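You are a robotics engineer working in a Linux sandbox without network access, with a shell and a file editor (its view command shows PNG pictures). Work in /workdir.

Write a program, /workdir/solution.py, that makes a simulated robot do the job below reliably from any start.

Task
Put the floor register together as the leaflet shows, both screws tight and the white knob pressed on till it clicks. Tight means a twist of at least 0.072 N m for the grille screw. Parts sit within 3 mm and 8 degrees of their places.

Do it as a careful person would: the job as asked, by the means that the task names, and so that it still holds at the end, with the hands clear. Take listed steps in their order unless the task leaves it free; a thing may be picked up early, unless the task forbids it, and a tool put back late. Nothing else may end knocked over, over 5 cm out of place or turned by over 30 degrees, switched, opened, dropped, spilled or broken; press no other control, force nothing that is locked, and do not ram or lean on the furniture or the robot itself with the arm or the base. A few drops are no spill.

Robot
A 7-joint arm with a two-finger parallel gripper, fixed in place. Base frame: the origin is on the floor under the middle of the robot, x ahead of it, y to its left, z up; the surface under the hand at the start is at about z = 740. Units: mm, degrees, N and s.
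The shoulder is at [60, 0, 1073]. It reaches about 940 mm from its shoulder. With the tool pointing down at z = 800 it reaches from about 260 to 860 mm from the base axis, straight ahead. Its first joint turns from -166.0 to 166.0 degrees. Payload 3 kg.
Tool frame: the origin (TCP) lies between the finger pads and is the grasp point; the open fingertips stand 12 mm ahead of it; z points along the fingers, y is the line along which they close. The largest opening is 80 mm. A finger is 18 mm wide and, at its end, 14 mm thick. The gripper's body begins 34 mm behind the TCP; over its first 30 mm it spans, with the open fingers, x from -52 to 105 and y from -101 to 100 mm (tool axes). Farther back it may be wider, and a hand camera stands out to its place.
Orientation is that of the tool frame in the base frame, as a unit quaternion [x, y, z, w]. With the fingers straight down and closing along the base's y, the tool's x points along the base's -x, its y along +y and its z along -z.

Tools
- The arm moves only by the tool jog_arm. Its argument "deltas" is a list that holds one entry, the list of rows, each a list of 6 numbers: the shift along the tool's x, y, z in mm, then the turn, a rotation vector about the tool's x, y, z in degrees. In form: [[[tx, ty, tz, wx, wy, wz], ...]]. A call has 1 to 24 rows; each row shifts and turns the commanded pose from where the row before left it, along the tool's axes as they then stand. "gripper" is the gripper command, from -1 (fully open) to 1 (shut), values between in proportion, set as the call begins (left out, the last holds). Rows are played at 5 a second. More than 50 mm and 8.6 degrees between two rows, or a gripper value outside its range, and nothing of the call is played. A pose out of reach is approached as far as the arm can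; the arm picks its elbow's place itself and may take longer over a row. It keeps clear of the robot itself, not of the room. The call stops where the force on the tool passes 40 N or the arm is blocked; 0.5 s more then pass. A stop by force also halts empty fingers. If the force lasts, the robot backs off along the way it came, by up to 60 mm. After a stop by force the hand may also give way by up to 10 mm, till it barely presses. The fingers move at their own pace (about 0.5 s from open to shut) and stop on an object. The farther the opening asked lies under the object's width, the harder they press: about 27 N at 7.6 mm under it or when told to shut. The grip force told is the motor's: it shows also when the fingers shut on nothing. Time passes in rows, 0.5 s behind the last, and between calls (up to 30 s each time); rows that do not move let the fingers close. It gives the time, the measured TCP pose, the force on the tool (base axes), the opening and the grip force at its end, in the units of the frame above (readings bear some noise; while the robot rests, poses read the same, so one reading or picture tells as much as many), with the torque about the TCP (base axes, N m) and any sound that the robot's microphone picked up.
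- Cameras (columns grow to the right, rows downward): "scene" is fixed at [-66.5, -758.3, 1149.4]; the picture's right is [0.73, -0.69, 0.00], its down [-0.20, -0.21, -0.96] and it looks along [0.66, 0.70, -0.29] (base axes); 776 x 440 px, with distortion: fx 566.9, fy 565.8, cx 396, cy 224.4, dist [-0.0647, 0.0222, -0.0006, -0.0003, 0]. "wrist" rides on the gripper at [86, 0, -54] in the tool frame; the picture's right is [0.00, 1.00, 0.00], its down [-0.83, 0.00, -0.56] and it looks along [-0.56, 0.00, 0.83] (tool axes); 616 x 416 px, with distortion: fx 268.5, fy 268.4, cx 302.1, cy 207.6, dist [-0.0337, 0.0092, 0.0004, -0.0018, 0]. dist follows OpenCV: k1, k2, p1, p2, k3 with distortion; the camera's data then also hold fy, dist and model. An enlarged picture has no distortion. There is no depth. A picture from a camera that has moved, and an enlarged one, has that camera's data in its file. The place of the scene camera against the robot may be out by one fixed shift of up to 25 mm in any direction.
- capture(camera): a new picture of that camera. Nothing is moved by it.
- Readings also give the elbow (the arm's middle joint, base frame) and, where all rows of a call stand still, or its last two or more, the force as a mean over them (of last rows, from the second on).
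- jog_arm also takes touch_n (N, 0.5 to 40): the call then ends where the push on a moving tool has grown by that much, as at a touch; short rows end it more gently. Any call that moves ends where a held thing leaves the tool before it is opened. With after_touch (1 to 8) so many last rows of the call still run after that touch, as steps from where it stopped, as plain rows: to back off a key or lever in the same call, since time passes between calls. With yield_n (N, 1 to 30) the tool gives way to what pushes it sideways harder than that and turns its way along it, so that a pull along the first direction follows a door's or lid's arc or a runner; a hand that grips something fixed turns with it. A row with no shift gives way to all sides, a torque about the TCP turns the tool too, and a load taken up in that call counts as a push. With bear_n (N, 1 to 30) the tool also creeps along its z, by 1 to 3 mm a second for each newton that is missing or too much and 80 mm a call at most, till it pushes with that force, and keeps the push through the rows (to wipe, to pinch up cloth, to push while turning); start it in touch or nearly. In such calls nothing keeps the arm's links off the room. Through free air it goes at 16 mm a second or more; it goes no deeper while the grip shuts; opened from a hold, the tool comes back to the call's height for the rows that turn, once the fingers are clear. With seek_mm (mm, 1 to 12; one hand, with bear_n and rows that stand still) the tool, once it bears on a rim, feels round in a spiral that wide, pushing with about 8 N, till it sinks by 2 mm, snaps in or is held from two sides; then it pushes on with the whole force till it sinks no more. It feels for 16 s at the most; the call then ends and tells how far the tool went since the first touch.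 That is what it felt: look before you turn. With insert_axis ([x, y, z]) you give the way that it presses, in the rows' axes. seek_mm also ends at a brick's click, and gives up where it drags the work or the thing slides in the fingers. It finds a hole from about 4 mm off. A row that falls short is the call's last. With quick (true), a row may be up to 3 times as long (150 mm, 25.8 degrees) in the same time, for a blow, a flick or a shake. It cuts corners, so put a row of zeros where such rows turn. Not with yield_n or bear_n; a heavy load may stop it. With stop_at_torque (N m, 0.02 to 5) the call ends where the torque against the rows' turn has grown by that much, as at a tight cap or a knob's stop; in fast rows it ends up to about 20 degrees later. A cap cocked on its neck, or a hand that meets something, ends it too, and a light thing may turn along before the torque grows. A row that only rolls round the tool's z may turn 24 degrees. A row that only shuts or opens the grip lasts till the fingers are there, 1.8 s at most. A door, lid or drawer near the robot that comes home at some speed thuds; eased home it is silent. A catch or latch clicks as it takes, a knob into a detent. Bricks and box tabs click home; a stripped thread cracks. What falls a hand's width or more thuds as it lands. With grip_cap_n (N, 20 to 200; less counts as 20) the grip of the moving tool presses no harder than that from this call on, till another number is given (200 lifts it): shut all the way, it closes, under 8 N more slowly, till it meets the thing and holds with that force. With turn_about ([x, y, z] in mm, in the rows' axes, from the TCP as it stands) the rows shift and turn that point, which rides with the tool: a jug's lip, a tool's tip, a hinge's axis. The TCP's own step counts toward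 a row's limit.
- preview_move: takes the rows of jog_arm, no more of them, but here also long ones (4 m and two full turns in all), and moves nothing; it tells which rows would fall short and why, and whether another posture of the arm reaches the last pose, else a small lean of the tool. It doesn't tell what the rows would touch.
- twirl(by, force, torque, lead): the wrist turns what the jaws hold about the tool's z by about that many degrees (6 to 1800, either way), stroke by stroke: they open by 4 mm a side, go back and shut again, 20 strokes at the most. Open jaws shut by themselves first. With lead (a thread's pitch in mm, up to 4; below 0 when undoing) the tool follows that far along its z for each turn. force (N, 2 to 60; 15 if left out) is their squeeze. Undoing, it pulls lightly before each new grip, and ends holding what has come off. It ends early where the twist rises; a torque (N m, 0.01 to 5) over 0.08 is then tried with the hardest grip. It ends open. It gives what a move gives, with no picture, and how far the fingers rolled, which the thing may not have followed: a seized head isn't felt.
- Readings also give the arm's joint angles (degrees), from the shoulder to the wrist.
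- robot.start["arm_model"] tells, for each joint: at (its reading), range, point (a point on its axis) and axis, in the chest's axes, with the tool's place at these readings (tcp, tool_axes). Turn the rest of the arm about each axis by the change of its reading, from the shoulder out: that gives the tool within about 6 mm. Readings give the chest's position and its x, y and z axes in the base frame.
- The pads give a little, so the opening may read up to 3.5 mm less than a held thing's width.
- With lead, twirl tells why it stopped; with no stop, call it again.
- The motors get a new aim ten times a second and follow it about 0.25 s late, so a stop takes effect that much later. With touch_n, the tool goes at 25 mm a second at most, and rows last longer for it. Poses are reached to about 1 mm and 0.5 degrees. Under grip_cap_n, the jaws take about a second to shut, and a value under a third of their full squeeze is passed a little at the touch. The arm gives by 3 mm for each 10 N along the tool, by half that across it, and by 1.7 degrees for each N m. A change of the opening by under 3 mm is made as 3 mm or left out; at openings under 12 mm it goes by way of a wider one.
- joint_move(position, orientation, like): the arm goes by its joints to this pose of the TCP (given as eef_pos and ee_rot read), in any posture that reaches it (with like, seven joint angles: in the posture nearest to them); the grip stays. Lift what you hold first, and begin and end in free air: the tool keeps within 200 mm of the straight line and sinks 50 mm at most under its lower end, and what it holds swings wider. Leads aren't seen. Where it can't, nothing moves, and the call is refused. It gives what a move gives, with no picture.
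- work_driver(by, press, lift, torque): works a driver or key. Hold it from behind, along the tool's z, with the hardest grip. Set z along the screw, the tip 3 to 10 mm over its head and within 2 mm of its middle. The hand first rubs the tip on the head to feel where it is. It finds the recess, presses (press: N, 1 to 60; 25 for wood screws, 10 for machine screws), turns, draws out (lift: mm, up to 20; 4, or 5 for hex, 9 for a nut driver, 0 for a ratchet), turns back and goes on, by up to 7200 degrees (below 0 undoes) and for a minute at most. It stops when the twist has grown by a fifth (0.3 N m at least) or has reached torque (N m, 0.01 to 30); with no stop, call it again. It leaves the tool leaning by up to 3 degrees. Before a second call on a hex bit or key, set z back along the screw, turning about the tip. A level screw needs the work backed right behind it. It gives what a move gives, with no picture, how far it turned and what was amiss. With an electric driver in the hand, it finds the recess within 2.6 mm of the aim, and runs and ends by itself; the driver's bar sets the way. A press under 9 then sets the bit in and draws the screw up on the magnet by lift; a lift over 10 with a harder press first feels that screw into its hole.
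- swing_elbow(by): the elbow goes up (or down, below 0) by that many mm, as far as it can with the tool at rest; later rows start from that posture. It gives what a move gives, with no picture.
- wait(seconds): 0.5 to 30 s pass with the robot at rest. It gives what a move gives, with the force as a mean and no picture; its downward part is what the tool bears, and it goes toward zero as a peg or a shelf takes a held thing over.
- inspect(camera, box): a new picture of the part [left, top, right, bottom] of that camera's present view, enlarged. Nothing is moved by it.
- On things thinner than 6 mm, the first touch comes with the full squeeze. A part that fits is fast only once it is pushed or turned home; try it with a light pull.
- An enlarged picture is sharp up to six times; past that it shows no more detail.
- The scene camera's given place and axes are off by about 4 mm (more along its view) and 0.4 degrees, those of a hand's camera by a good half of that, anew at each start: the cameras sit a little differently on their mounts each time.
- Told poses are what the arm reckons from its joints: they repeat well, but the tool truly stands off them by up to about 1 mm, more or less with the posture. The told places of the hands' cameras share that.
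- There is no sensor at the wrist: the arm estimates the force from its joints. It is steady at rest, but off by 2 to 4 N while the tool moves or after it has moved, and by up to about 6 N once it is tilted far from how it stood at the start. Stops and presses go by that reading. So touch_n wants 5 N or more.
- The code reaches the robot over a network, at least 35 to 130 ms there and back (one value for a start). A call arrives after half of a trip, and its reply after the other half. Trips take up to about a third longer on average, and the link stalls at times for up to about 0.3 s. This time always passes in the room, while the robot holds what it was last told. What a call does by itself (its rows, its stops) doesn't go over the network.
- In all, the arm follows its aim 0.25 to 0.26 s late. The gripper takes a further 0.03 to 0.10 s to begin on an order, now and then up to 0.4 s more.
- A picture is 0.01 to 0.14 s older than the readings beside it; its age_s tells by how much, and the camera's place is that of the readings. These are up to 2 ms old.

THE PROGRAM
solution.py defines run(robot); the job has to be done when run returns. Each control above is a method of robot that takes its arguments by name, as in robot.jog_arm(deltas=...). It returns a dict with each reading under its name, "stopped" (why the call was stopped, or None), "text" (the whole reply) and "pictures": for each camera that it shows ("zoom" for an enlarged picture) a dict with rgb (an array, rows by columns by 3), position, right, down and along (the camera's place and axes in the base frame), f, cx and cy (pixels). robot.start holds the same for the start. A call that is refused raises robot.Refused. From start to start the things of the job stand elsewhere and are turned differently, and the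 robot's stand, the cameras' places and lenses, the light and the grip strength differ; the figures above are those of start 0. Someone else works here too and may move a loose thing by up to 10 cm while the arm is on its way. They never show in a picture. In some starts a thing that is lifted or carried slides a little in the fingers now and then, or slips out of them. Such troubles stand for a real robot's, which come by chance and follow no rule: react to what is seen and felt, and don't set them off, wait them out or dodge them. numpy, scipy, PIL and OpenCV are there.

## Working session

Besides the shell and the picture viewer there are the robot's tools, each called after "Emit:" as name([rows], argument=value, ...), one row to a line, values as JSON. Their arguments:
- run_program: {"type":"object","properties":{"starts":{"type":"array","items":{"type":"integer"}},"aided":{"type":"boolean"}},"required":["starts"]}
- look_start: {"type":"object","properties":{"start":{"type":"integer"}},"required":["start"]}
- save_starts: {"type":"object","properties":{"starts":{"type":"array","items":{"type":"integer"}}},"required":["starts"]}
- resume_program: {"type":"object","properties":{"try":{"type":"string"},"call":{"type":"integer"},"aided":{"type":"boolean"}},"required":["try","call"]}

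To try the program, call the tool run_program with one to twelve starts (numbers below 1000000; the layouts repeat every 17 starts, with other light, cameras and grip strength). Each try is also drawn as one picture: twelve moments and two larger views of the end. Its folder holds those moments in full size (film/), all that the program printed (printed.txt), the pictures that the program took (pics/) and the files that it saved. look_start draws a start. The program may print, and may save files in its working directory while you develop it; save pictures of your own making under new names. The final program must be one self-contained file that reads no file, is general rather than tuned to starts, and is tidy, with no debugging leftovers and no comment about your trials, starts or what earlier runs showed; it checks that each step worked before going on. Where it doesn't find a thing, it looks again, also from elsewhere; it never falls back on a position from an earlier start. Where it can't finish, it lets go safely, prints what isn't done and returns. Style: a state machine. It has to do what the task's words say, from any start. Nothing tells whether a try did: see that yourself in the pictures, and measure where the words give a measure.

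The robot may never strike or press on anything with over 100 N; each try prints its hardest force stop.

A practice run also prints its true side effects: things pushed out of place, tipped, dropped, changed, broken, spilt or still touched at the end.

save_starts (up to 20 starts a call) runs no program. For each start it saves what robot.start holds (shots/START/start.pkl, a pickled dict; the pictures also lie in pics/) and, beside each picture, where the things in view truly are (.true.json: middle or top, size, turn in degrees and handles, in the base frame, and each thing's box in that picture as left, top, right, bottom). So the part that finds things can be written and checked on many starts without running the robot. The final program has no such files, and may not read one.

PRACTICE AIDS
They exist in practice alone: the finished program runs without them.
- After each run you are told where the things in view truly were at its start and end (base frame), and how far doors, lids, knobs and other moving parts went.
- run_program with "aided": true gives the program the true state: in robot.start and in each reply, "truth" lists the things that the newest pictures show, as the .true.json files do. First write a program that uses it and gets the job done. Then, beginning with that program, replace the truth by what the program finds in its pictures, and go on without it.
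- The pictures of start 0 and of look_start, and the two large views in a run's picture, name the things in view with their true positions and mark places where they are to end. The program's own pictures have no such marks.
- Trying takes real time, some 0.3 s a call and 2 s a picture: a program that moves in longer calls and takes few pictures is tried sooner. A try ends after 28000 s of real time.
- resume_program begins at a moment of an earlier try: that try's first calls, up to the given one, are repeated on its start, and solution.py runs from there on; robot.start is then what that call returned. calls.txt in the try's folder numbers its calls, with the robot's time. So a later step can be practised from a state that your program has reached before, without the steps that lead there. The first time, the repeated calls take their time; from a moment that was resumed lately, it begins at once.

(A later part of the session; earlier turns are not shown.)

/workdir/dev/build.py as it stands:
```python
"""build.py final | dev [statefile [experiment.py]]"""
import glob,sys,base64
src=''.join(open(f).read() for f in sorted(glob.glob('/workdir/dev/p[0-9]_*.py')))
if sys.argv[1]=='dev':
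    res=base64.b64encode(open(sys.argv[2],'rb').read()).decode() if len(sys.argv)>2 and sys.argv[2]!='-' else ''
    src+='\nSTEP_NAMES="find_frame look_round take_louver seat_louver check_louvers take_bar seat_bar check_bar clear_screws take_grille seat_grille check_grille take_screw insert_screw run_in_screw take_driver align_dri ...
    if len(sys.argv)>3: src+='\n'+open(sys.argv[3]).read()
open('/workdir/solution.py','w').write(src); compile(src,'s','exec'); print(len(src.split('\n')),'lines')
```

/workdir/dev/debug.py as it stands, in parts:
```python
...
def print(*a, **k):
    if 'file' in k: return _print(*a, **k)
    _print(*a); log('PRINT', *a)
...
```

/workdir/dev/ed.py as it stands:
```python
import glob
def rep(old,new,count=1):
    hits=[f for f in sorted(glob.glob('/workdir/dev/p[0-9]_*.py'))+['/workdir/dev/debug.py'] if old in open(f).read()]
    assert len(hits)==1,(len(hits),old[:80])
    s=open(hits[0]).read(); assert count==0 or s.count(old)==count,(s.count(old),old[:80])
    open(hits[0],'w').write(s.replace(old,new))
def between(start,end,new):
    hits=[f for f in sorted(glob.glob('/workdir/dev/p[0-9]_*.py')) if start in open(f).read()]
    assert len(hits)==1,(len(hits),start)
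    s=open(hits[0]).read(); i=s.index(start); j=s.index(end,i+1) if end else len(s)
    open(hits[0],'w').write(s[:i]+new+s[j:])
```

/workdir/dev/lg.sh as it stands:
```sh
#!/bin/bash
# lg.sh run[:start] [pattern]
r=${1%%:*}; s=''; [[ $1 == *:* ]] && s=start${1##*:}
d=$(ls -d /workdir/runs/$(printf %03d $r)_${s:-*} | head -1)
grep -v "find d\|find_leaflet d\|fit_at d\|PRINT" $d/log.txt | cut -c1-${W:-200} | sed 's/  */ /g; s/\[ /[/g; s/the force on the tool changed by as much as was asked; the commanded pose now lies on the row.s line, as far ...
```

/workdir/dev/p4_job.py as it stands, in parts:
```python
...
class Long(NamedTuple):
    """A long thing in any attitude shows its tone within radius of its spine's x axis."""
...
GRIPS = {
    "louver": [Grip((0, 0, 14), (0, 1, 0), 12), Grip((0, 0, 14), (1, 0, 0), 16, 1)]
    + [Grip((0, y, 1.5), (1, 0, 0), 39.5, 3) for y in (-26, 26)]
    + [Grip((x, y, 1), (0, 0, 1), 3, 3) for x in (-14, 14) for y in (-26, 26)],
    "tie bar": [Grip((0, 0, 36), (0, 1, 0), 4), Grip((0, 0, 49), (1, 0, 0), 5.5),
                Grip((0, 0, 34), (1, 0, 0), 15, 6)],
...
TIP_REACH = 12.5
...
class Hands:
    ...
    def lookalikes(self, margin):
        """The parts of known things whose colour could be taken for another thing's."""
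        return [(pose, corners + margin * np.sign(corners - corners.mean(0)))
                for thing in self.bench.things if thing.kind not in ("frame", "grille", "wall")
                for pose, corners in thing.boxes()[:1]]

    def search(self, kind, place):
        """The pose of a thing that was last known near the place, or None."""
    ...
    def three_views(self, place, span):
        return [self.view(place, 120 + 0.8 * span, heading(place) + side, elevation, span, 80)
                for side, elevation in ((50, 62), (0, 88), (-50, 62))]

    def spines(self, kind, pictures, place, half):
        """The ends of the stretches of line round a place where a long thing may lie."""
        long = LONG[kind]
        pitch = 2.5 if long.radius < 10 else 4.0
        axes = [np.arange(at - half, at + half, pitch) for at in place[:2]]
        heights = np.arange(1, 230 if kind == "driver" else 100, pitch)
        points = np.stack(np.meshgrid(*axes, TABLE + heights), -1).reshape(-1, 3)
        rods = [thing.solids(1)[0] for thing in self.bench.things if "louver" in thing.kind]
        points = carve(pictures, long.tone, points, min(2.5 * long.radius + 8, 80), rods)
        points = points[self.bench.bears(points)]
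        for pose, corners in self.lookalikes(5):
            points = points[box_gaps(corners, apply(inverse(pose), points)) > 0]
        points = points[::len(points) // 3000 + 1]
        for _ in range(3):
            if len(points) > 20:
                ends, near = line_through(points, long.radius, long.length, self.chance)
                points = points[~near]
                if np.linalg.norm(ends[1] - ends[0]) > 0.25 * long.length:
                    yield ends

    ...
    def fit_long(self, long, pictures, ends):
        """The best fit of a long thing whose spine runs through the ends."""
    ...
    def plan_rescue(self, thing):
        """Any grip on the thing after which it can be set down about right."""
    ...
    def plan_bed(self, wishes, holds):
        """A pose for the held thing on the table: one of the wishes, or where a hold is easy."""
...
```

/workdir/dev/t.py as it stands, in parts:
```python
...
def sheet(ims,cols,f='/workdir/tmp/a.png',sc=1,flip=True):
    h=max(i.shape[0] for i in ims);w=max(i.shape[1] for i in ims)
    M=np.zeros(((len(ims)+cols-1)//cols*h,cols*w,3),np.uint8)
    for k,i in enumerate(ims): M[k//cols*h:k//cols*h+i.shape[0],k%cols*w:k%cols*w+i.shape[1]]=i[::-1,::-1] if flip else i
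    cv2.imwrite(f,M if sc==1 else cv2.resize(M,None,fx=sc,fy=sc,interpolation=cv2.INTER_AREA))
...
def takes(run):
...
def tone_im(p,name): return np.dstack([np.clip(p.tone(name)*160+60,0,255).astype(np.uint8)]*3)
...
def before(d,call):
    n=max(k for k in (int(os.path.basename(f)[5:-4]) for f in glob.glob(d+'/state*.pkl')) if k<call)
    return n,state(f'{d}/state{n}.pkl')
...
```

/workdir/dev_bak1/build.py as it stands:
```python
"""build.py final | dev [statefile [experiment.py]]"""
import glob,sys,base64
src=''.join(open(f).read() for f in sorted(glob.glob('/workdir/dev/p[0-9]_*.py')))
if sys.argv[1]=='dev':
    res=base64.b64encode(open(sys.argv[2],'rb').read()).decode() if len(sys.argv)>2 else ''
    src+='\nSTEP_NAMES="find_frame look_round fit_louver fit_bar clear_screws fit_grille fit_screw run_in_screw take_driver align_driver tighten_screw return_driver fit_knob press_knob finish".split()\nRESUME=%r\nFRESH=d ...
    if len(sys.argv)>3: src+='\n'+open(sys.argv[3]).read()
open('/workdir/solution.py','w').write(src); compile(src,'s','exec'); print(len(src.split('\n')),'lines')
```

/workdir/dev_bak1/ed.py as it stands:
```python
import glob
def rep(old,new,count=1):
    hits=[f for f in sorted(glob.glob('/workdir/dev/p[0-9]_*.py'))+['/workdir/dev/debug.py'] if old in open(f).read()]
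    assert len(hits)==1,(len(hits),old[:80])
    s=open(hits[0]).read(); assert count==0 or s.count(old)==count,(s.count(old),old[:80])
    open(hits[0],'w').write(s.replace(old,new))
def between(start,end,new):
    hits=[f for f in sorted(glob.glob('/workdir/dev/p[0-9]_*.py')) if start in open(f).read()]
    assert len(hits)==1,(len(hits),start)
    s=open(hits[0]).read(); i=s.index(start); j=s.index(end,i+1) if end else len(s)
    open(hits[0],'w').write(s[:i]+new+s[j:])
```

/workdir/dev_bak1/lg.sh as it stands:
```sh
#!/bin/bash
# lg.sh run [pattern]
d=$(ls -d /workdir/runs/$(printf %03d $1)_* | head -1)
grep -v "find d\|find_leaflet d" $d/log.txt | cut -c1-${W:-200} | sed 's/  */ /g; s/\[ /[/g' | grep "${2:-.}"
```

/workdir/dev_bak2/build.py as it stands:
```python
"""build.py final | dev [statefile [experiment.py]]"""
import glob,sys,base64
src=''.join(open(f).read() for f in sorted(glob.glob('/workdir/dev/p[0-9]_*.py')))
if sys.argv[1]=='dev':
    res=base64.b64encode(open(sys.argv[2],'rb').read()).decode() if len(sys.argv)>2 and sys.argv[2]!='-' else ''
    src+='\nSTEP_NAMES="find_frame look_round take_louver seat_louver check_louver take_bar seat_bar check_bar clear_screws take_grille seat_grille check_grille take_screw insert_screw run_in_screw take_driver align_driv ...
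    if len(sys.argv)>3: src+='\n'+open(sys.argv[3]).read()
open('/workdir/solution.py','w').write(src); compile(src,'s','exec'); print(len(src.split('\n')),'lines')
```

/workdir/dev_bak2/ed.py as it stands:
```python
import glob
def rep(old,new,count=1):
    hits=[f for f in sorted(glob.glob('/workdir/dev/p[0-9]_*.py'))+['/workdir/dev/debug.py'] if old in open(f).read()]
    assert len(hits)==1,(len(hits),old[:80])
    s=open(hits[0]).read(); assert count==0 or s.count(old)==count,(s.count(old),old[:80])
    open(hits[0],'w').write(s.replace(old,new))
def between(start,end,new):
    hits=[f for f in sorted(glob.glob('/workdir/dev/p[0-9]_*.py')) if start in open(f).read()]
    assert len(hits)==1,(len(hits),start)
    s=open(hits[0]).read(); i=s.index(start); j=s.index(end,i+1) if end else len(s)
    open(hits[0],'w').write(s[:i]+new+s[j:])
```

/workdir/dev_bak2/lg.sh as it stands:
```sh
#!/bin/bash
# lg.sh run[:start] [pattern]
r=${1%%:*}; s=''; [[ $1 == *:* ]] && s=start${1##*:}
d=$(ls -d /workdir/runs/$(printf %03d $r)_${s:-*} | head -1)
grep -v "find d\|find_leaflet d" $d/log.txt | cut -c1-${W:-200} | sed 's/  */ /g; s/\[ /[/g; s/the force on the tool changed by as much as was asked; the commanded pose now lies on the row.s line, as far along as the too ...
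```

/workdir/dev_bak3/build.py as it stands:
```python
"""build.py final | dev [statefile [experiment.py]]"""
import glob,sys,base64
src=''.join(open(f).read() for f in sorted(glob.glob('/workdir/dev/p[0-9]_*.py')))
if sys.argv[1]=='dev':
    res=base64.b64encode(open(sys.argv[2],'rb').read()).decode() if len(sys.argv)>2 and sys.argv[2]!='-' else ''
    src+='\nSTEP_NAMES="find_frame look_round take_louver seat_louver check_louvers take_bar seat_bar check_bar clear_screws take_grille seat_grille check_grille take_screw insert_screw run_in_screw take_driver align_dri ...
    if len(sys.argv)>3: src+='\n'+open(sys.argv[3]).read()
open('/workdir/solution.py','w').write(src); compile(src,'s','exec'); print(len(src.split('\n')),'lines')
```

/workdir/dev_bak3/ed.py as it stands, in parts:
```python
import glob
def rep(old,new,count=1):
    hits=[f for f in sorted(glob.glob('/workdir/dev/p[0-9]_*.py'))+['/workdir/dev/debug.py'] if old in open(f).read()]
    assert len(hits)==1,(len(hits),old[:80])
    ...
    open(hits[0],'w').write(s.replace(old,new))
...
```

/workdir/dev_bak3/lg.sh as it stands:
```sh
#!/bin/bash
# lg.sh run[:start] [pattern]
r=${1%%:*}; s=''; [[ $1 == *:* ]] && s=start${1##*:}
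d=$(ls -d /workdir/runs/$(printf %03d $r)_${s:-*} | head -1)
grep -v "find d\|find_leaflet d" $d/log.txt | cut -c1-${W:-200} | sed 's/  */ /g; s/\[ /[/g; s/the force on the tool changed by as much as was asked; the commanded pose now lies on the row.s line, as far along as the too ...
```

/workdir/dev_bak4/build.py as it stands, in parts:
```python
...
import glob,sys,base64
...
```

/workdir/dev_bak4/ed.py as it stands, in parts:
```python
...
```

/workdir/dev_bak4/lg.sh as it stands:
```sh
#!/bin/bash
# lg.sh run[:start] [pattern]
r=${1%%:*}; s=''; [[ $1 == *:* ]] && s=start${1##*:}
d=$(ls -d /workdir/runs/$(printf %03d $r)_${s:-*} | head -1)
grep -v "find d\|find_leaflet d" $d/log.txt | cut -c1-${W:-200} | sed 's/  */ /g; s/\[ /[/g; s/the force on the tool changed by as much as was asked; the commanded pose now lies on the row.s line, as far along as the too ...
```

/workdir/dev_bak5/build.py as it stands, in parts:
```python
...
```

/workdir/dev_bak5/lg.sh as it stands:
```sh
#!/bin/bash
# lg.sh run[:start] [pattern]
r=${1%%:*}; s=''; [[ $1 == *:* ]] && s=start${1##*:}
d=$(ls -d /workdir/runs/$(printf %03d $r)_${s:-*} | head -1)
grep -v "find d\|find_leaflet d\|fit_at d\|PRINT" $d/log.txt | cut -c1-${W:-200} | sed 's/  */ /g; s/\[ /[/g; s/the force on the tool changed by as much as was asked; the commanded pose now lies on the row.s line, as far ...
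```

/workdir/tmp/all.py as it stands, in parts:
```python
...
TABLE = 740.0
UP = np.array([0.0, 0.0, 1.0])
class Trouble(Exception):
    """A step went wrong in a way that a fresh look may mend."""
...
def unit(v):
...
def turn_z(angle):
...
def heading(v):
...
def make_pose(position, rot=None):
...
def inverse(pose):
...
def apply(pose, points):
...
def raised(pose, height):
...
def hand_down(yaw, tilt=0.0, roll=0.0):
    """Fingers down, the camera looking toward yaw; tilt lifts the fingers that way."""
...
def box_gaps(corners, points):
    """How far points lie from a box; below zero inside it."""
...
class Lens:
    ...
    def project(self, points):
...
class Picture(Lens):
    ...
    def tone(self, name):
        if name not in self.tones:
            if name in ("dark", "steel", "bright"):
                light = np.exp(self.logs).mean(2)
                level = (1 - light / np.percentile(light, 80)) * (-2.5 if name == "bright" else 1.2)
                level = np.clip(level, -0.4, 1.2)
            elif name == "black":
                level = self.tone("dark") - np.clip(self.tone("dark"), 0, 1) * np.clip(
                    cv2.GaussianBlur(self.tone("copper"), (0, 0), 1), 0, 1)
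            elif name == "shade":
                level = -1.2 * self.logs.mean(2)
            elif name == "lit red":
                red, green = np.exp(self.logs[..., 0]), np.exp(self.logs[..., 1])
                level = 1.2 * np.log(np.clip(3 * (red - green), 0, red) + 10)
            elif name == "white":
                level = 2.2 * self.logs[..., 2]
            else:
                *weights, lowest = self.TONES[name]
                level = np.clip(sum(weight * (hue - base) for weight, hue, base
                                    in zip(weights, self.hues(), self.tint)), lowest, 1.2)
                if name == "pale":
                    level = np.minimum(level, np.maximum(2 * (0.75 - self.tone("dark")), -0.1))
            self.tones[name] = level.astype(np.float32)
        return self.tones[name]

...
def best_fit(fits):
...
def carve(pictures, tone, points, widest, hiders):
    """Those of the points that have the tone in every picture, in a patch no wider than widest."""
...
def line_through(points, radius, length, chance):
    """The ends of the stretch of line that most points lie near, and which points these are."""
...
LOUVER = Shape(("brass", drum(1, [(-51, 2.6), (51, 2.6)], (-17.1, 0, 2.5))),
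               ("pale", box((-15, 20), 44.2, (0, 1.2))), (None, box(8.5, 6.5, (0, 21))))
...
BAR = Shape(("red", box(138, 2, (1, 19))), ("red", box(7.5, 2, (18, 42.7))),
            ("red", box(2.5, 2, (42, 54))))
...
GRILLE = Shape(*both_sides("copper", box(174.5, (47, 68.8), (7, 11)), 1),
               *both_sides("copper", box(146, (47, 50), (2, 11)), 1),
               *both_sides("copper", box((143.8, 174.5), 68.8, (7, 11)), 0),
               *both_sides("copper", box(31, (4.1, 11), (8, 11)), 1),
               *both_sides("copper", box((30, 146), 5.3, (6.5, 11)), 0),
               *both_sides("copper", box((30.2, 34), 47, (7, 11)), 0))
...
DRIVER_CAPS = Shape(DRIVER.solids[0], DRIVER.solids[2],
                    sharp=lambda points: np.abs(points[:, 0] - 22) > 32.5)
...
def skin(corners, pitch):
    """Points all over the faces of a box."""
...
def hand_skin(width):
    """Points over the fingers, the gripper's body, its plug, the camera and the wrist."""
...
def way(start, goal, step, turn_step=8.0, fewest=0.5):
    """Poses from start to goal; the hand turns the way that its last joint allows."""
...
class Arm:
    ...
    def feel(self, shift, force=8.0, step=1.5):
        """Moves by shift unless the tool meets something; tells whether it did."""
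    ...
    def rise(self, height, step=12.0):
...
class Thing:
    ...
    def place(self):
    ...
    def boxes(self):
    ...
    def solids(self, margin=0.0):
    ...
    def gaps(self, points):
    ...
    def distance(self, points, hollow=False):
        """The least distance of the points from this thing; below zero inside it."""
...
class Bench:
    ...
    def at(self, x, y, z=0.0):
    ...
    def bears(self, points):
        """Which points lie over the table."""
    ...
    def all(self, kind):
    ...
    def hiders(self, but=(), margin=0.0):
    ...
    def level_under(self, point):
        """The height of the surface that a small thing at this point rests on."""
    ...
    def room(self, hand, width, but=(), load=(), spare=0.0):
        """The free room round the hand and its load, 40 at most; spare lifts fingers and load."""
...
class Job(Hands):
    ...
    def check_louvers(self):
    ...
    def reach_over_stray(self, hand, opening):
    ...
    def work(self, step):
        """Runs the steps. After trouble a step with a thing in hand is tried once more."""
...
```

```bash
cd /workdir; W=200 dev/lg.sh 49 | grep -v "settle\|fit#\|held louver\|STEP take_louver\|STEP seat_louver\|jog_arm" | head -120
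```

```text
[60 0s] STEP find_stray
[78 137s] SEARCH louver [-221.65 -27.29 79.5 ] -> (array([-186.67, -28.2 , 21.42]), 'x', array([-0.97, -0.26, 0.01]), 'z', array([-0.05, 0.15, -0.99])) []
[78 137s] STEP take_stray
[78 137s] STEP push_stray
[80 153s] feel [-0. -0. -39.] False h 37.4 aim [-0.49 0.43 -0.04] F [0.5, 0.7, 1.5]
[81 154s] feel [-0. -0. -6.] False h 31.6 aim [-0.13 0.45 0.16] F [0.3, 0.3, 2.5]
[82 159s] feel [-58.02 33.5 0. ] False h 31.9 aim [-0.44 0.31 0.46] F [1.0, -1.1, -1.1]
[83 162s] STEP find_stray
[101 190s] SEARCH louver [-186.67 -28.2 21.42] -> (array([-256.84, -55.02, -0.03]), 'x', array([-0.18, 0.98, -0.01]), 'z', array([-0. , 0.01, 1. ])) []
[101 190s] STEP take_stray
[105 209s] feel [-0. -0. -36.] False h 30.3 aim [0.08 -0.05 0.3 ] F [0.1, 0.4, 1.7]
[107 212s] feel [-0. -0. -14.] True h 27.0 aim [0. 0. 0.] F [0.5, 0.6, 3.3]
[107 212s] TROUBLE take_stray something is in the way of the louver
[109 215s] STEP find_stray
[127 246s] SEARCH louver [-256.84 -55.02 0. ] -> (array([-257.08, -55.69, -0.31]), 'x', array([-0.17, 0.99, -0.01]), 'z', array([-0. , 0.01, 1. ])) []
[132 262s] feel [-0. -0. -62.] False h 20.8 aim [0.27 1.57 -0.18] F [1.8, 0.9, 2.2]
[135 265s] grip 0 -> 11.4 38.7
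[144 281s] feel [-0. -0. -41.] False h 36.4 aim [-0.53 -0.26 -0.42] F [1.4, 1.6, 2.8]
[145 283s] feel [-0. -0. -9.] False h 29.0 aim [-0.23 -0.16 1.18] F [1.3, 2.6, 7.0]
[146 285s] grip 26 -> 26.4 0.1
[155 297s] feel [-0. -0. -62.] False h 20.4 aim [-0.32 0.36 -0.6 ] F [0.5, -0.3, 2.2]
[158 301s] grip 0 -> 11.4 38.9
[167 316s] feel [-0. -0. -41.] False h 42.2 aim [-0.59 -0.51 -1.82] F [1.5, 0.7, 1.2]
[168 318s] feel [-0. -0. -9.] True h 36.7 aim [0. 0. 0.] F [0.6, 1.1, 1.6]
[169 319s] grip 26 -> 26.4 0.1
[178 332s] feel [-0. -0. -62.] False h 20.5 aim [-1.4 -0.54 -0.51] F [1.5, 1.2, 1.2]
[182 337s] grip 0 -> 11.4 38.7
[192 356s] feel [-0. -0. -41.] False h 37.1 aim [0.97 -0.52 0.24] F [0.2, 0.9, 1.8]
[193 358s] feel [-0. -0. -9.] True h 32.7 aim [0. 0. 0.] F [0.9, 0.1, 3.6]
[199 367s] feel [-0. -0. -41.] False h 39.4 aim [-0.39 0.45 0.36] F [1.1, -0.1, 1.5]
[200 368s] feel [-0. -0. -9.] False h 32.6 aim [-0.07 0.75 2.55] F [-2.3, -1.2, 7.4]
[201 370s] grip 26 -> 26.4 0.1
[210 385s] feel [-0. -0. -62.] False h 19.9 aim [0.75 -0.76 -1.1 ] F [1.7, 0.3, 1.7]
[213 388s] grip 0 -> 11.4 38.9
[215 392s] TROUBLE seat_louver the arm stopped: stopped in row 7: the held thing left the tool; the commanded pose is now the measured one
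[217 396s] STEP find_stray
[235 426s] SEARCH louver [-192.45 -173.36 33.4 ] -> (array([-250.68, -183.02, 0.56]), 'x', array([-0.22, -0.97, -0.03]), 'z', array([-0.01, -0.03, 1. ])) []
[240 436s] feel [-0. -0. -62.] False h 21.1 aim [0.07 -0.03 0.1 ] F [1.8, 1.1, 2.2]
[242 439s] grip 0 -> 11.4 39.4
[250 454s] feel [-0. -0. -41.] False h 37.6 aim [1.06 0.38 -0.09] F [0.6, 2.1, 2.5]
[251 455s] feel [-0. -0. -9.] False h 30.6 aim [1.25 0.18 1.92] F [0.0, 2.6, 6.2]
[252 457s] grip 26 -> 26.4 0.0
[261 471s] feel [-0. -0. -62.] False h 26.4 aim [0.38 0.62 0.4 ] F [0.0, -1.1, 4.3]
[265 476s] grip 0 -> 11.4 39.0
[274 493s] feel [-0. -0. -41.] False h 43.9 aim [0.23 -0.68 2.04] F [1.3, 0.7, 1.5]
[275 495s] feel [-0. -0. -9.] False h 36.9 aim [0.33 -0.57 4.04] F [1.4, 3.2, 7.6]
[276 496s] grip 26 -> 26.4 0.1
[283 506s] TROUBLE take_louver the louver is not where it was
[285 510s] STEP find_stray
[367 649s] SEARCH louver [-242.04 -33.82 0. ] -> (array([-166.75, -63.73, 23.91]), 'x', array([-0.07, -0.06, 1. ]), 'z', array([-0.98, 0.18, -0.06])) []
[367 649s] STEP take_stray
[371 664s] feel [-0. -0. -36.] False h 43.9 aim [0.55 1.73 -0.48] F [0.4, 1.0, 4.8]
[376 672s] feel [-0. -0. -14.] True h 35.9 aim [0. 0. 0.] F [0.7, 0.9, 5.8]
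[376 672s] TROUBLE take_stray something is in the way of the louver
[378 675s] STEP find_stray
[396 704s] SEARCH louver [-166.75 -63.73 23.91] -> (array([-192.23, -57.35, 20.6 ]), 'x', array([-0.99, 0.17, -0.01]), 'z', array([0.01, 0.01, -1. ])) []
[396 704s] STEP take_stray
[399 715s] feel [-0. -0. -36.] False h 42.5 aim [-0.55 0.18 -0.8 ] F [1.5, 0.9, 1.1]
[402 720s] feel [-0. -0. -14.] False h 28.7 aim [-0.82 0.34 -1.26] F [1.3, 0.5, 2.1]
[403 721s] grip 0 -> 39.0 39.1
[404 723s] STEP lay_stray
[406 730s] feel [-0. -0. -17.] False h 83.9 aim [-1.19 0.21 1.29] F [-1.2, 0.2, 8.7]
[407 731s] feel [-0. -0. -16.] True h 83.5 aim [0. 0. 0.] F [-0.2, 0.2, 2.1]
[408 732s] grip 51.0 -> 51.0 0.1
[410 735s] STEP find_stray
[573 1020s] SEARCH louver [-219.49 -80.36 55.91] -> None []
[573 1020s] TROUBLE find_stray the louver is nowhere in sight
[591 1048s] SURVEY [('grille', 14, -146, 1), ('tie bar', 388, 21, 9), ('driver', 317, -124, -31), ('knob', 352, 207, 0), ('block', 291, -58, 0), ('stand', 388, 21, 9), ('fitted louver', 126, 0, 0), ('
[600 1064s] SURVEY [('grille', 14, -146, 1), ('tie bar', 388, 21, 9), ('driver', 317, -124, -31), ('knob', 352, 207, 0), ('block', 291, -58, 0), ('stand', 388, 21, 9), ('fitted louver', 126, 0, 0), ('
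[600 1064s] TROUBLE take_louver no louver in sight
[601 1068s] STEP find_stray
[628 1117s] SEARCH louver [-0. -0. 0.] -> (array([-23.2 , 24.37, 11.83]), 'x', array([0. , 1. , 0.01]), 'z', array([-0.03, -0.01, 1. ])) []
[628 1117s] STEP take_stray
[631 1129s] feel [-0. -0. -36.] False h 51.2 aim [1.57 -0.98 0.91] F [2.1, 0.1, 2.2]
[636 1136s] feel [-0. -0. -14.] False h 35.7 aim [1.3 -1.27 0.69] F [0.8, 0.1, 0.8]
[637 1137s] grip 0 -> 0.0 30.9
[638 1139s] grip 27.6 -> 27.9 0.1
[638 1139s] TROUBLE take_stray the fingers missed the louver
[640 1143s] STEP find_stray
[840 1507s] SEARCH louver [-23.2 24.37 11.83] -> None []
[840 1507s] TROUBLE find_stray the louver is nowhere in sight
[857 1538s] SURVEY [('grille', 14, -146, 1), ('tie bar', 388, 21, 9), ('driver', 317, -124, -31), ('knob', 352, 207, 0), ('block', 291, -58, 0), ('stand', 388, 21, 9), ('fitted louver', 126, 0, 0), ('
[866 1556s] SURVEY [('grille', 14, -146, 1), ('tie bar', 388, 21, 9), ('driver', 317, -124, -31), ('knob', 352, 207, 0), ('block', 291, -58, 0), ('stand', 388, 21, 9), ('fitted louver', 126, 0, 0), ('
[866 1556s] TROUBLE take_louver no louver in sight
[867 1560s] STEP find_stray
[1042 1873s] SEARCH louver [-0. -0. 0.] -> None []
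[1042 1873s] TROUBLE find_stray the louver is nowhere in sight
[1059 1904s] SURVEY [('grille', 14, -146, 1), ('tie bar', 388, 21, 9), ('driver', 317, -124, -31), ('knob', 352, 207, 0), ('block', 291, -58, 0), ('stand', 388, 21, 9), ('fitted louver', 126, 0, 0), (
[1068 1919s] SURVEY [('grille', 14, -146, 1), ('tie bar', 388, 21, 9), ('driver', 317, -124, -31), ('knob', 352, 207, 0), ('block', 291, -58, 0), ('stand', 388, 21, 9), ('fitted louver', 126, 0, 0), (
[1068 1919s] TROUBLE take_louver no louver in sight
[1069 1923s] STEP find_stray
[1245 2235s] SEARCH louver [-0. -0. 0.] -> None []
[1245 2235s] TROUBLE find_stray the louver is nowhere in sight
[1262 2266s] SURVEY [('grille', 14, -146, 1), ('tie bar', 388, 21, 9), ('driver', 317, -124, -31), ('knob', 352, 207, 0), ('block', 291, -58, 0), ('stand', 388, 21, 9), ('fitted louver', 126, 0, 0), (
[1271 2282s] SURVEY [('grille', 14, -146, 1), ('tie bar', 388, 21, 9), ('driver', 317, -124, -31), ('knob', 352, 207, 0), ('block', 291, -58, 0), ('stand', 388, 21, 9), ('fitted louver', 126, 0, 0), (
[1271 2282s] TROUBLE take_louver no louver in sight
[1272 2286s] STEP find_stray
[1465 2636s] SEARCH louver [-0. -0. 0.] -> None []
[1465 2636s] TROUBLE find_stray the louver is nowhere in sight
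[1482 2667s] SURVEY [('grille', 14, -146, 1), ('tie bar', 388, 21, 9), ('driver', 317, -124, -31), ('knob', 352, 207, 0), ('block', 291, -58, 0), ('stand', 388, 21, 9), ('fitted louver', 126, 0, 0), (
[1491 2683s] SURVEY [('grille', 14, -146, 1), ('tie bar', 388, 21, 9), ('driver', 317, -124, -31), ('knob', 352, 207, 0), ('block', 291, -58, 0), ('stand', 388, 21, 9), ('fitted louver', 126, 0, 0), (
[1491 2683s] TROUBLE take_louver no louver in sight
[1492 2687s] STEP find_stray
[1677 3018s] SEARCH louver [-0. -0. 0.] -> None []
[1677 3018s] TROUBLE find_stray the louver is nowhere in sight
[1694 3049s] SURVEY [('grille', 14, -146, 1), ('tie bar', 388, 21, 9), ('driver', 317, -124, -31), ('knob', 352, 207, 0), ('block', 291, -58, 0), ('stand', 388, 21, 9), ('fitted louver', 126, 0, 0), (
[1703 3064s] SURVEY [('grille', 14, -146, 1), ('tie bar', 388, 21, 9), ('driver', 317, -124, -31), ('knob', 352, 207, 0), ('block', 291, -58, 0), ('stand', 388, 21, 9), ('fitted louver', 126, 0, 0), (
[1703 3064s] TROUBLE take_louver no louver in sight
```

```bash
cd /workdir; cat > tmp/k.py <<'E'
exec(open('/workdir/dev/t.py').read())
d='/workdir/runs/049_start163'; n,job=before(d,412); T=[p for p in takes(d) if n<p.call<=445]
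print([p.call for p in T])
ims=[cv2.resize((255*(p.rgb[:,:,::-1]/255)**.7).astype(np.uint8),(616,416)) for p in T[:6]]
sheet(ims,3,sc=.8)
E
python3 tmp/k.py; W=200 dev/lg.sh 49 | awk '/^\[410 /{c=1} /^\[573 /{exit} c' | grep "fit#" | head -20
```

```text
[413, 416, 419, 422, 425, 428, 431, 434, 437, 440, 443]
[510 902s] fit#33 LOUVER fit_long[0.18, 0.18, 0.15, 0.15, 0.14] d [-4.9 -1.98 4.2 8.15 -12.14 -9.28] score 0.25 n 609 at [391.19 -245.3 769.85] 176.1
[510 902s] fit#34 LOUVER fit_long[0.18, 0.18, 0.18, 0.18, 0.18] d [0.11 -3.04 0.07 0.64 -0.15 -1.02] score 0.25 n 607 at [391.21 -245.33 769.73] 178.8
[537 952s] fit#35 LOUVER fit_long[0.17, 0.17, 0.15, 0.15, 0.14] d [-4.78 1.14 1.19 4.15 -14.61 11.8 ] score 0.21 n 582 at [397.45 -248.6 768.74] -177.1
[537 952s] fit#36 LOUVER fit_long[0.18, 0.18, 0.18, 0.18, 0.17] d [-0.44 3.07 0.36 0.46 -0.44 0.66] score 0.22 n 584 at [397.31 -248.39 769.25] -176.3
[537 952s] fit#37 LOUVER fit_long[0.18, 0.18, 0.18, 0.18, 0.18] d [-0.13 -5.98 0.13 -0.03 -0.16 -0.06] score 0.22 n 586 at [397.18 -248.42 769.44] -176.8
[546 971s] fit#38 LOUVER fit_long[0.17, 0.16, 0.16, 0.15, 0.13] d [-9.55 -1.74 1.17 1.3 9.66 4.61] score 0.20 n 620 at [397.06 -244.77 774.34] 158.4
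[546 971s] fit#39 LOUVER fit_long[0.19, 0.19, 0.19, 0.18, 0.17] d [-2.31 0.81 0.99 -0.81 1.9 -1.23] score 0.22 n 625 at [396.62 -245.26 776.9 ] 155.6
[546 971s] fit#40 LOUVER fit_long[0.2, 0.2, 0.19, 0.19, 0.19] d [-0.84 0.43 0.29 -0.51 0.89 -0.67] score 0.23 n 625 at [396.4 -245.6 777.8] 153.8
[564 1004s] fit#41 LOUVER fit_long[0.05, 0.03, 0.03, 0.02, 0.02] d [-2.32 2.69 2.14 1.69 2.51 6.58] score 0.07 n 627 at [644.03 -305.92 758.15] -164.6
[564 1004s] fit#42 LOUVER fit_long[0.05, 0.05, 0.05, 0.05, 0.04] d [-0.64 0.37 1.28 -1.99 0.28 0.9 ] score 0.08 n 627 at [645.49 -306.07 758.28] -163.1
[564 1004s] fit#43 LOUVER fit_long[0.06, 0.06, 0.05, 0.05, 0.03] d [-0.11 0.33 0.68 -1.26 0.88 0.38] score 0.08 n 624 at [646.16 -306.34 758.53] -162.7
```

View /workdir/tmp/a.png

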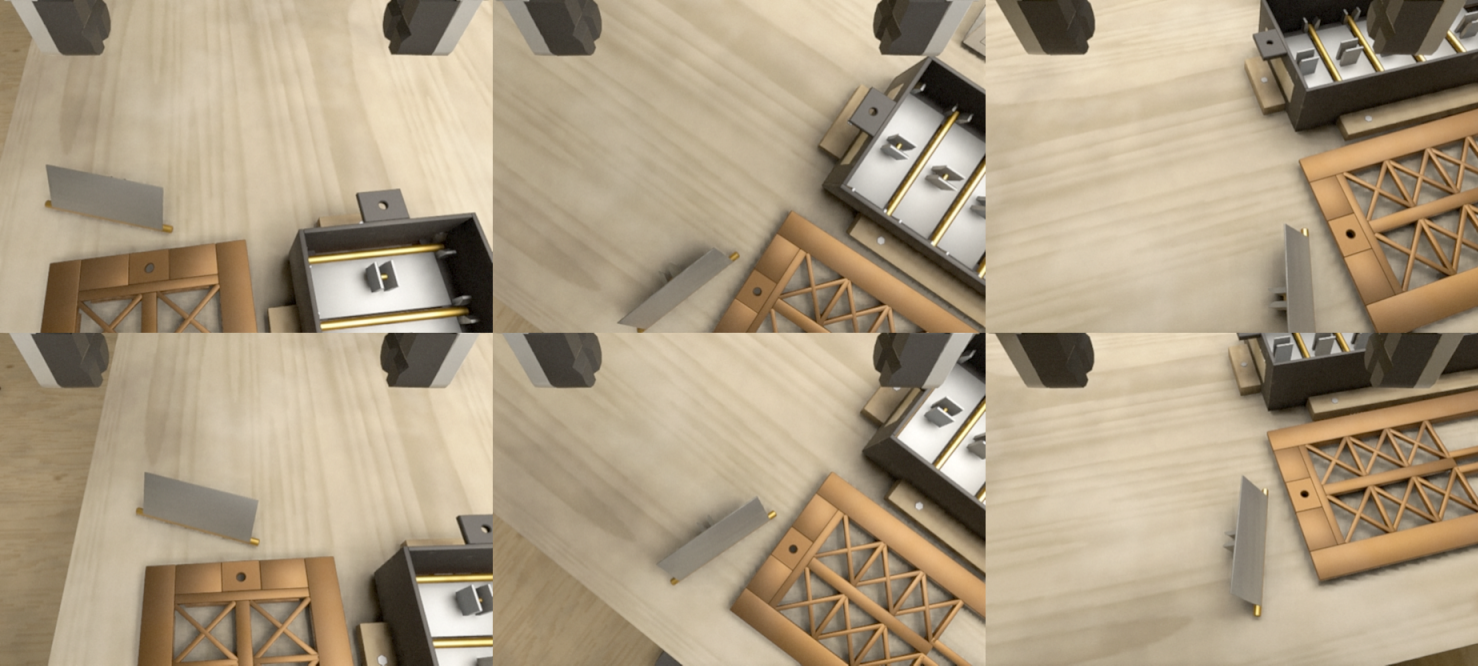

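```bash
cd /workdir; cat > tmp/e5.py <<'E'
exec(open('/workdir/dev/ed.py').read())
between('''LONG = {''','''GRIPS = {''','''SPINS = tuple(range(0, 360, 30))
LONG = {
    "louver": [Long(LOUVER, "brass", make_pose([-17.1, 0, 2.5], turn_z(90)), 102, 7, SPINS),
               Long(LOUVER, "pale", make_pose([2.5, 0, 0.6], turn_z(90)), 88, 22, SPINS)],
    "tie bar": [Long(BAR, "red", make_pose([0, 0, 12]), 276, 16, SPINS)],
    "grille": [Long(GRILLE, "copper", make_pose([0, 0, 9]), 350, 80, (0, 10, -10, 20, -20, 32, -32))],
    "driver": [Long(DRIVER_CAPS, "brass", make_pose([25.5, 0, 0]), 101, 22, (0,))],
}
''')
between('''    def lookalikes(self, margin):''','''    def search(self, kind, place):''','''    def lookalikes(self, margin, tone="brass"):
        """The parts of known things whose colour could be taken for this tone."""
        return [(pose, corners + margin * np.sign(corners - corners.mean(0)))
                for thing in self.bench.things if thing.kind not in ("frame", "grille", "wall")
                for pose, corners in thing.boxes()[:None if tone == "pale" else 1]]

''')
between('''    def spines(self, kind, pictures, place, half):''','''    def fit_long(self''','''    def spines(self, long, pictures, place, half):
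        """The ends of the stretches of line round a place where a long thing may lie."""
        pitch = 2.5 if long.radius < 10 else 4.0
        axes = [np.arange(at - half, at + half, pitch) for at in place[:2]]
        heights = np.arange(1, 230 if long.shape is DRIVER_CAPS else 100, pitch)
        points = np.stack(np.meshgrid(*axes, TABLE + heights), -1).reshape(-1, 3)
        known = [solid for thing in self.bench.things if "louver" in thing.kind
                 for solid in thing.solids(1)[:None if long.tone == "pale" else 1]]
        points = carve(pictures, long.tone, points, min(2.5 * long.radius + 8, 80), known)
        points = points[self.bench.bears(points)]
        for pose, corners in self.lookalikes(5, long.tone):
            points = points[box_gaps(corners, apply(inverse(pose), points)) > 0]
        points = points[::len(points) // 3000 + 1]
        for _ in range(3):
            if len(points) > 20:
                ends, near = line_through(points, long.radius, long.length, self.chance)
                points = points[~near]
                if np.linalg.norm(ends[1] - ends[0]) > 0.25 * long.length:
                    yield ends

    def search_long(self, kind, spot):
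        marks, visited = LONG[kind], []
        span, close = max(190, 0.75 * marks[0].length), 0.6 * marks[0].length + 50
        wide = self.three_views(spot + 20 * UP, span)
        for middle in (ends.mean(0) for long in marks for ends in self.spines(long, wide, spot, span)):
            if all(np.linalg.norm(middle - other) > 25 for other in visited):
                visited.append(middle)
                fit = self.fit_near(kind, self.three_views(middle, close), middle, close)
                if fit.score > 0.45:
                    return fit.pose
        return None

    def fit_near(self, kind, pictures, place, half):
        """The best fit round a place of a long thing that is not one of those known."""
        known = [thing.place for thing in self.bench.things if kind in thing.kind]
        fits = [self.fit_long(long, pictures, ends) for long in LONG[kind]
                for ends in itertools.islice(self.spines(long, pictures, place, half), 1)]
        return best_fit(fit for fit in fits
                        if all(np.linalg.norm(other - fit.pose[:3, 3]) > 8 for other in known))

''')
between('''    def plan_push(self, thing):''','''    def plan_bed(self''','''    def can_stroke(self, thing, stroke, opening):
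        """Whether the fingers can go down at the stroke's start and along it, meeting only the thing."""
        hands = [hand for pair in zip(stroke, stroke[1:]) for hand in [pair[0]] + way(*pair, 25)]
        return (max(map(self.arm.strain, stroke)) < 0.9
                and thing.distance(apply(stroke[0], hand_skin(opening)), hollow=True) > 2
                and all(self.bench.room(hand, opening, spare=3) > 2 for hand in hands))

    def plan_topple(self, louver):
        """(stroke, opening): fingers to either side of the fork tip an overturned louver back."""
        across, along, fork = louver.pose[:3, :3].T
        if fork[2] > 0.2 or abs(along[2]) > 0.3:
            return None
        ahead = unit(np.cross(along, UP))
        ahead *= -np.sign(ahead @ (fork if fork[2] > -0.95 else across))
        edge = min(apply(louver.pose, [[20, 0, 0], [-20, 0, 2]]), key=lambda point: point @ ahead)
        floor = apply(louver.pose, LOUVER.corners)[:, 2].min()
        for lowest, tilt, side in itertools.product((4, 9, 14), (0, -20), (0, 180)):
            rot = hand_down(heading(ahead) + side, tilt)
            stroke = [make_pose(np.r_[(edge + run * ahead)[:2], floor + height] - TIP_REACH * rot[:, 2], rot)
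                      for run, height in ((-18, lowest), (-9, lowest), (16, 21), (50, 21))]
            if self.can_stroke(louver, stroke, 26):
                return stroke, 26
        return None

    def plan_push(self, thing):
        """(stroke, opening): shut fingers move a part of the thing into the open."""
        bench, offers = self.bench, []
        points = np.concatenate([apply(pose, skin(corners, 18)) for pose, corners in thing.boxes()])
        for point, angle in itertools.product(self.chance.permutation(points)[:100], range(0, 360, 30)):
            ahead = turn_z(angle)[:, 0]
            ends = np.array([point, point + 45 * ahead])
            before, after = np.min([other.gaps(ends) + 30 * (other.kind in GRIPS)
                                    for other in bench.things], 0)
            if after > before + 10 and bench.bears(point + 150 * ahead):
                tips = np.r_[point[:2], max(point[2] - 5, bench.level_under(point) + 1.5)]
                for side, tilt in itertools.product(range(0, 360, 90), (0, -20)):
                    rot = hand_down(angle + side, tilt)
                    offers.append((before - after + self.chance.uniform(0, 10), [
                        make_pose(tips + run * ahead - TIP_REACH * rot[:, 2], rot) for run in (-22, 45)]))
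        for _, stroke in sorted(offers, key=lambda offer: offer[0]):
            if self.can_stroke(thing, stroke, 0):
                return stroke, 0
        raise Trouble(f"the {thing.kind} lies where the fingers cannot reach it")

''')
between('''    def push_stray(self):''','''        if plan is None:
            return self.push_stray''','''    def stroke_stray(self, stroke, opening):
        arm = self.arm
        self.reach_over_stray(raised(stroke[0], 45), opening)
        if not arm.feel(-39 * UP, 8, step=3):
            arm.feel(-6 * UP, 8)
            for start, end in zip(stroke, stroke[1:]):
                if arm.feel(end[:3, 3] - start[:3, 3], 15, step=3):
                    break
        arm.rise(50, step=6)

    def push_stray(self):
        self.stroke_stray(*self.plan_push(self.stray))

    def take_stray(self):
        thing = self.stray
        plan = self.plan_topple(thing) if thing.kind == "louver" and thing.losses < 3 else None
        if plan:
            thing.losses += 1
            return self.stroke_stray(*plan)
        plan = self.plan_rescue(thing)
''')
E
python3 tmp/e5.py; sed -i 's/losses/setbacks/g' dev/p*.py; grep -n "spines(" dev/*.py | grep -v "^dev/p"
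cat > tmp/k.py <<'E'
exec(open('/workdir/dev/t.py').read())
d='/workdir/runs/049_start163'; n,job=before(d,412); T=[p for p in takes(d) if n<p.call<=445]; B=inverse(job.bench.pose)
for k,spot in ((0,(-219,-80)),(3,(-210,-150))):
  for long in LONG['louver']:
    print(long.tone,[apply(B,e).round() for e in job.spines(long,T[k:k+3],job.bench.at(*spot),190)])
t=time.time(); f=job.fit_near('louver',T[3:6],job.bench.at(-208,-183),111); print(f.score,(B@f.pose)[:3],time.time()-t)
pl=job.plan_topple(Thing('louver',f.pose)); print(pl and [(B@s)[:3,3] for s in pl[0]])
print(job.plan_rescue(Thing('louver',f.pose)))
E
python3 tmp/k.py
```

```text
brass []
pale []
brass []
pale []Traceback (most recent call last):
  File "/workdir/tmp/k.py", line 6, in <module>
    t=time.time(); f=job.fit_near('louver',T[3:6],job.bench.at(-208,-183),111); print(f.score,(B@f.pose)[:3],time.time()-t)
                                                                                               ~^~~~~~~
ValueError: matmul: Input operand 1 does not have enough dimensions (has 0, gufunc core with signature (n?,k),(k,m?)->(n?,m?) requires 1)
```

```bash
cd /workdir; cat > tmp/k2.py <<'E'
exec(open('/workdir/dev/t.py').read())
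d='/workdir/runs/049_start163'; n,job=before(d,412); T=[p for p in takes(d) if n<p.call<=445]; B=inverse(job.bench.pose)
print(T[0].tint)
for p in T[3:6]:
    q=p.project(job.bench.at(-200,-183,18)).astype(int); print(p.tone('pale')[q[1],q[0]],p.tone('dark')[q[1],q[0]],p.rgb[q[1],q[0]])
sheet([tone_im(p,'pale') for p in T[:6]],3,sc=.7)
E
python3 tmp/k2.py
```

```text
[0.11085083335638046, 0.21092763543128967]
0.4341552 0.5307829 [103  95  83]
0.30045244 0.4952348 [105  95  81]
0.3162038 0.5073554 [108  99  85]
```

View /workdir/tmp/a.png

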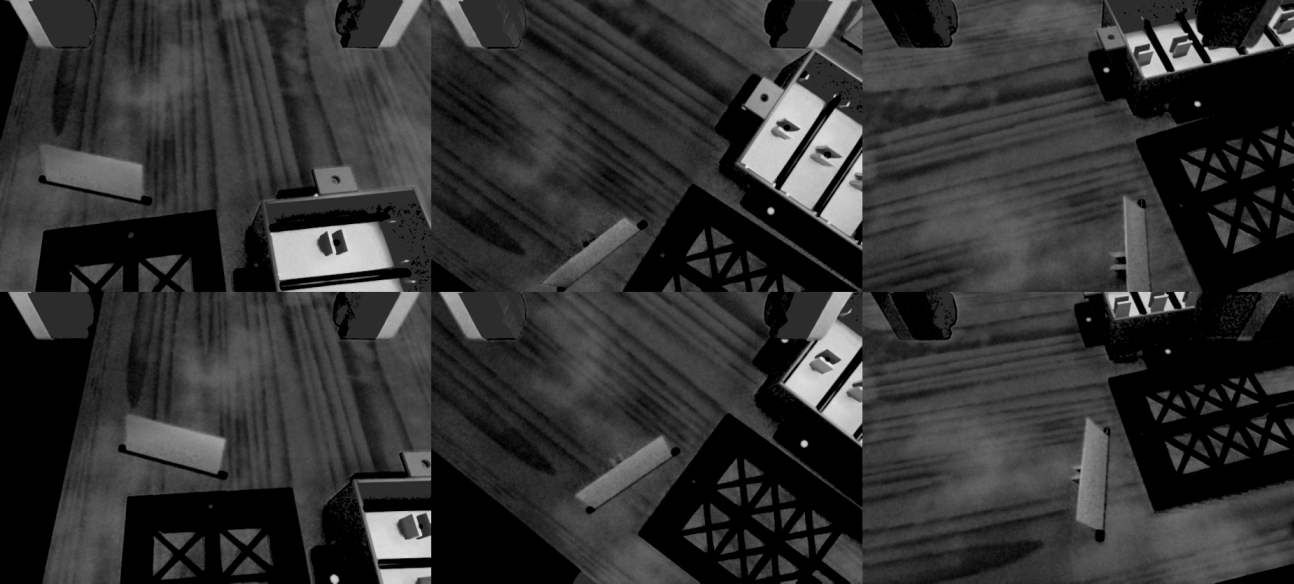

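```bash
cd /workdir; cat > tmp/e6.py <<'E'
exec(open('/workdir/dev/ed.py').read())
rep('''            elif name == "shade":
''','''            elif name == "grey":
                level = self.tone("pale") + 0.8 * np.clip(self.tone("dark"), 0, 0.6)
            elif name == "shade":
''')
rep('''Long(LOUVER, "pale", make_pose''','''Long(LOUVER, "grey", make_pose''')
between('''    def lookalikes(self, margin, tone="brass"):''','''    def search(self, kind, place):''','''    def lookalikes(self, margin):
        """The parts of known things whose colour could be taken for another thing's."""
        return [(pose, corners + margin * np.sign(corners - corners.mean(0)))
                for thing in self.bench.things if thing.kind not in ("frame", "grille", "wall")
                for pose, corners in thing.boxes()[:1]]

''')
rep('''        known = [solid for thing in self.bench.things if "louver" in thing.kind
                 for solid in thing.solids(1)[:None if long.tone == "pale" else 1]]
''','''        known = [thing.solids(1)[0] for thing in self.bench.things if "louver" in thing.kind]
        if long.tone == "grey":
            known = self.bench.hiders(self.bench.all("grille"), 2)
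''')
rep('''self.lookalikes(5, long.tone)''','''self.lookalikes(5)''')
E
python3 tmp/e6.py; python3 tmp/k.py
```

```text
brass []
grey [array([[-190., -145.,   20.],
       [-210., -203.,   20.]]), array([[-125., -125.,    8.],
       [-209., -175.,   54.]]), array([[-195., -183.,   -2.],
       [-208., -191.,   51.]])]
brass []
grey [array([[-191., -145.,   16.],
       [-217., -225.,   26.]]), array([[-196., -177.,   61.],
       [-213., -212.,   -6.]]), array([[-207., -164.,   -7.],
       [-207., -216.,   60.]])]
0.6342527894835668 [[  -0.53    0.3    -0.79 -201.31]
 [   0.17    0.95    0.25 -186.77]
 [   0.83   -0.     -0.56   17.85]] 1.431900978088379
[array([-229.11, -177.85,   15.53]), array([-220.54, -180.58,   15.53]), array([-196.72, -188.17,   32.53]), array([-164.32, -198.49,   32.53])]
(np.float64(15.168123553155528), array([[ -0.23,  -0.95,  -0.2 , 363.12],
       [ -0.73,   0.31,  -0.61, 311.84],
       [  0.64,   0.  ,  -0.77, 753.47],
       [  0.  ,   0.  ,   0.  ,   1.  ]]), 28, array([[  0.17,   0.95,   0.25, 359.41],
       [  0.53,  -0.31,   0.79, 300.22],
       [  0.83,  -0.  ,  -0.56, 757.85],
       [  0.  ,   0.  ,   0.  ,   1.  ]]), Grip(point=(0, 0, 14), across=(0, 1, 0), width=12, cost=0.0))
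```

```bash
cd /workdir; cat > dev/x2.py <<'E'
def experiment(job):
    job.check_louvers = lambda: print('louvers done') or setattr(job, 'next_task', lambda: None)
    job.check_louvers.__name__ = 'end'
    job.work(job.find_stray)
E
python3 dev/build.py dev runs/049_start163/state410.pkl dev/x2.py; sed -n '349,352p' runs/049_start163/calls.txt; sed -n '409,412p' runs/049_start163/calls.txt; wc -l runs/049_start163/calls.txt
```

```text
2679 lines
349 617.0 s inspect
350 622.4 s jog_arm
351 623.4 s wait
352 623.5 s inspect
409 733.5 s jog_arm
410 734.8 s jog_arm
411 739.9 s jog_arm
412 740.9 s wait
1705 runs/049_start163/calls.txt
```

Emit:
resume_program(try="049_start163", call=410)

```text
start 163: the program ran to its end; ended at 727 s after 0 calls; force stops 2, the hardest at 46 N; side effects: none; picture: runs/050_start163/film.png
truly, at the start (base frame, mm): louver middle [402.0, 327.0, 750.0], turned -83.0 degrees; louver middle [481.0, 446.0, 750.0], turned -88.0 degrees; louver middle [524.0, 583.0, 750.0], turned -133.0 degrees; louver middle [352.0, 441.0, 750.0], turned 143.0 degrees; louver middle [511.0, 342.0, 750.0], turned 25.0 degrees; louver middle [363.0, 583.0, 750.0], turned 64.0 degrees; louver middle [643.0, 354.0, 750.0], turned -156.0 degrees; tie bar middle [566.0, -289.0, 772.0], turned -81.0 degrees; floor grille middle [397.0, 87.0, 745.0], turned -90.0 degrees; grille screw middle [642.0, -244.0, 743.0], turned -99.0 degrees; grille screw middle [658.0, -354.0, 743.0], turned -17.0 degrees; slide knob middle [754.0, -252.0, 749.0], turned -102.0 degrees; register frame middle [545.0, 100.0, 768.0], turned -90.0 degrees; leaflet middle [753.0, 15.0, 873.0], turned -89.0 degrees
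truly, at the end (base frame, mm): louver middle [545.0, 183.0, 762.0], turned -90.0 degrees; louver middle [492.0, 296.0, 750.0], turned 147.0 degrees; louver middle [545.0, 225.0, 762.0], turned -90.0 degrees; louver middle [545.0, 99.0, 762.0], turned -90.0 degrees; louver middle [490.0, 356.0, 750.0], turned 10.0 degrees; louver middle [545.0, 141.0, 762.0], turned -90.0 degrees; tie bar middle [566.0, -289.0, 772.0], turned -81.0 degrees; floor grille middle [395.0, 86.0, 745.0], turned -89.0 degrees; grille screw middle [642.0, -244.0, 743.0], turned -99.0 degrees; slide knob middle [754.0, -252.0, 749.0], turned -102.0 degrees; register frame middle [545.0, 100.0, 768.0], turned -90.0 degrees
661, in run
    if 'experiment' in globals(): experiment(job)
                                  ~~~~~~~~~~^^^^^
  File "solution.py", line 2678, in experiment
    job.work(job.find_stray)
    ~~~~~~~~^^^^^^^^^^^^^^^^
  File "solution.py", line 2511, in work
    step = step() or self.next_task()
           ~~~~^^
  File "solution.py", line 2641, in step
    log('STEP', name); DBG['step'] = name; DBG['job'] = job; snapshot(job, name)
                                                             ~~~~~~~~^^^^^^^^^^^
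  File "solution.py", line 2637, in snapshot
    Keep(f).dump(dict(step=name, cam=cam, st=st, bench=bench, aim=job.arm.aim, shoulder=job.arm.shoulder, calls=DBG['calls'], new=1))
    ~~~~~~~~~~~~^^^^^^^^^^^^^^^^^^^^^^^^^^^^^^^^^^^^^^^^^^^^^^^^^^^^^^^^^^^^^^^^^^^^^^^^^^^^^^^^^^^^^^^^^^^^^^^^^^^^^^^^^^^^^^^^^^^^^
AttributeError: Can't get local object 'experiment.<locals>.<lambda>'

calls 410 pics 0 sim 0s real 0s cpu 1s
```

```bash
cd /workdir; W=200 dev/lg.sh 50 | grep -v "settle\|fit#\|held louver\|jog_arm" | head -40
```

```text
[410 0s] STEP find_stray
[410 0s] Traceback (most recent call last):
 File "solution.py", line 2661, in run
 if 'experiment' in globals(): experiment(job)
 ~~~~~~~~~~^^^^^
 File "solution.py", line 2678, in experiment
 job.work(job.find_stray)
 ~~~~~~~~^^^^^^^^^^^^^^^^
 File "solution.py", line 2511, in work
 step = step() or self.next_task()
 ~~~~^^
 File "solution.py", line 2641, in step
 log('STEP', name); DBG['step'] = name; DBG['job'] = job; snapshot(job, name)
 ~~~~~~~~^^^^^^^^^^^
 File "solution.py", line 2637, in snapshot
 Keep(f).dump(dict(step=name, cam=cam, st=st, bench=bench, aim=job.arm.aim, shoulder=job.arm.shoulder, calls=DBG['calls'], new=1))
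 ~~~~~~~~~~~~^^^^^^^^^^^^^^^^^^^^^^^^^^^^^^^^^^^^^^^^^^^^^^^^^^^^^^^^^^^^^^^^^^^^^^^^^^^^^^^^^^^^^^^^^^^^^^^^^^^^^^^^^^^^^^^^^^^^^
AttributeError: Can't get local object 'experiment.<locals>.<lambda>'
```

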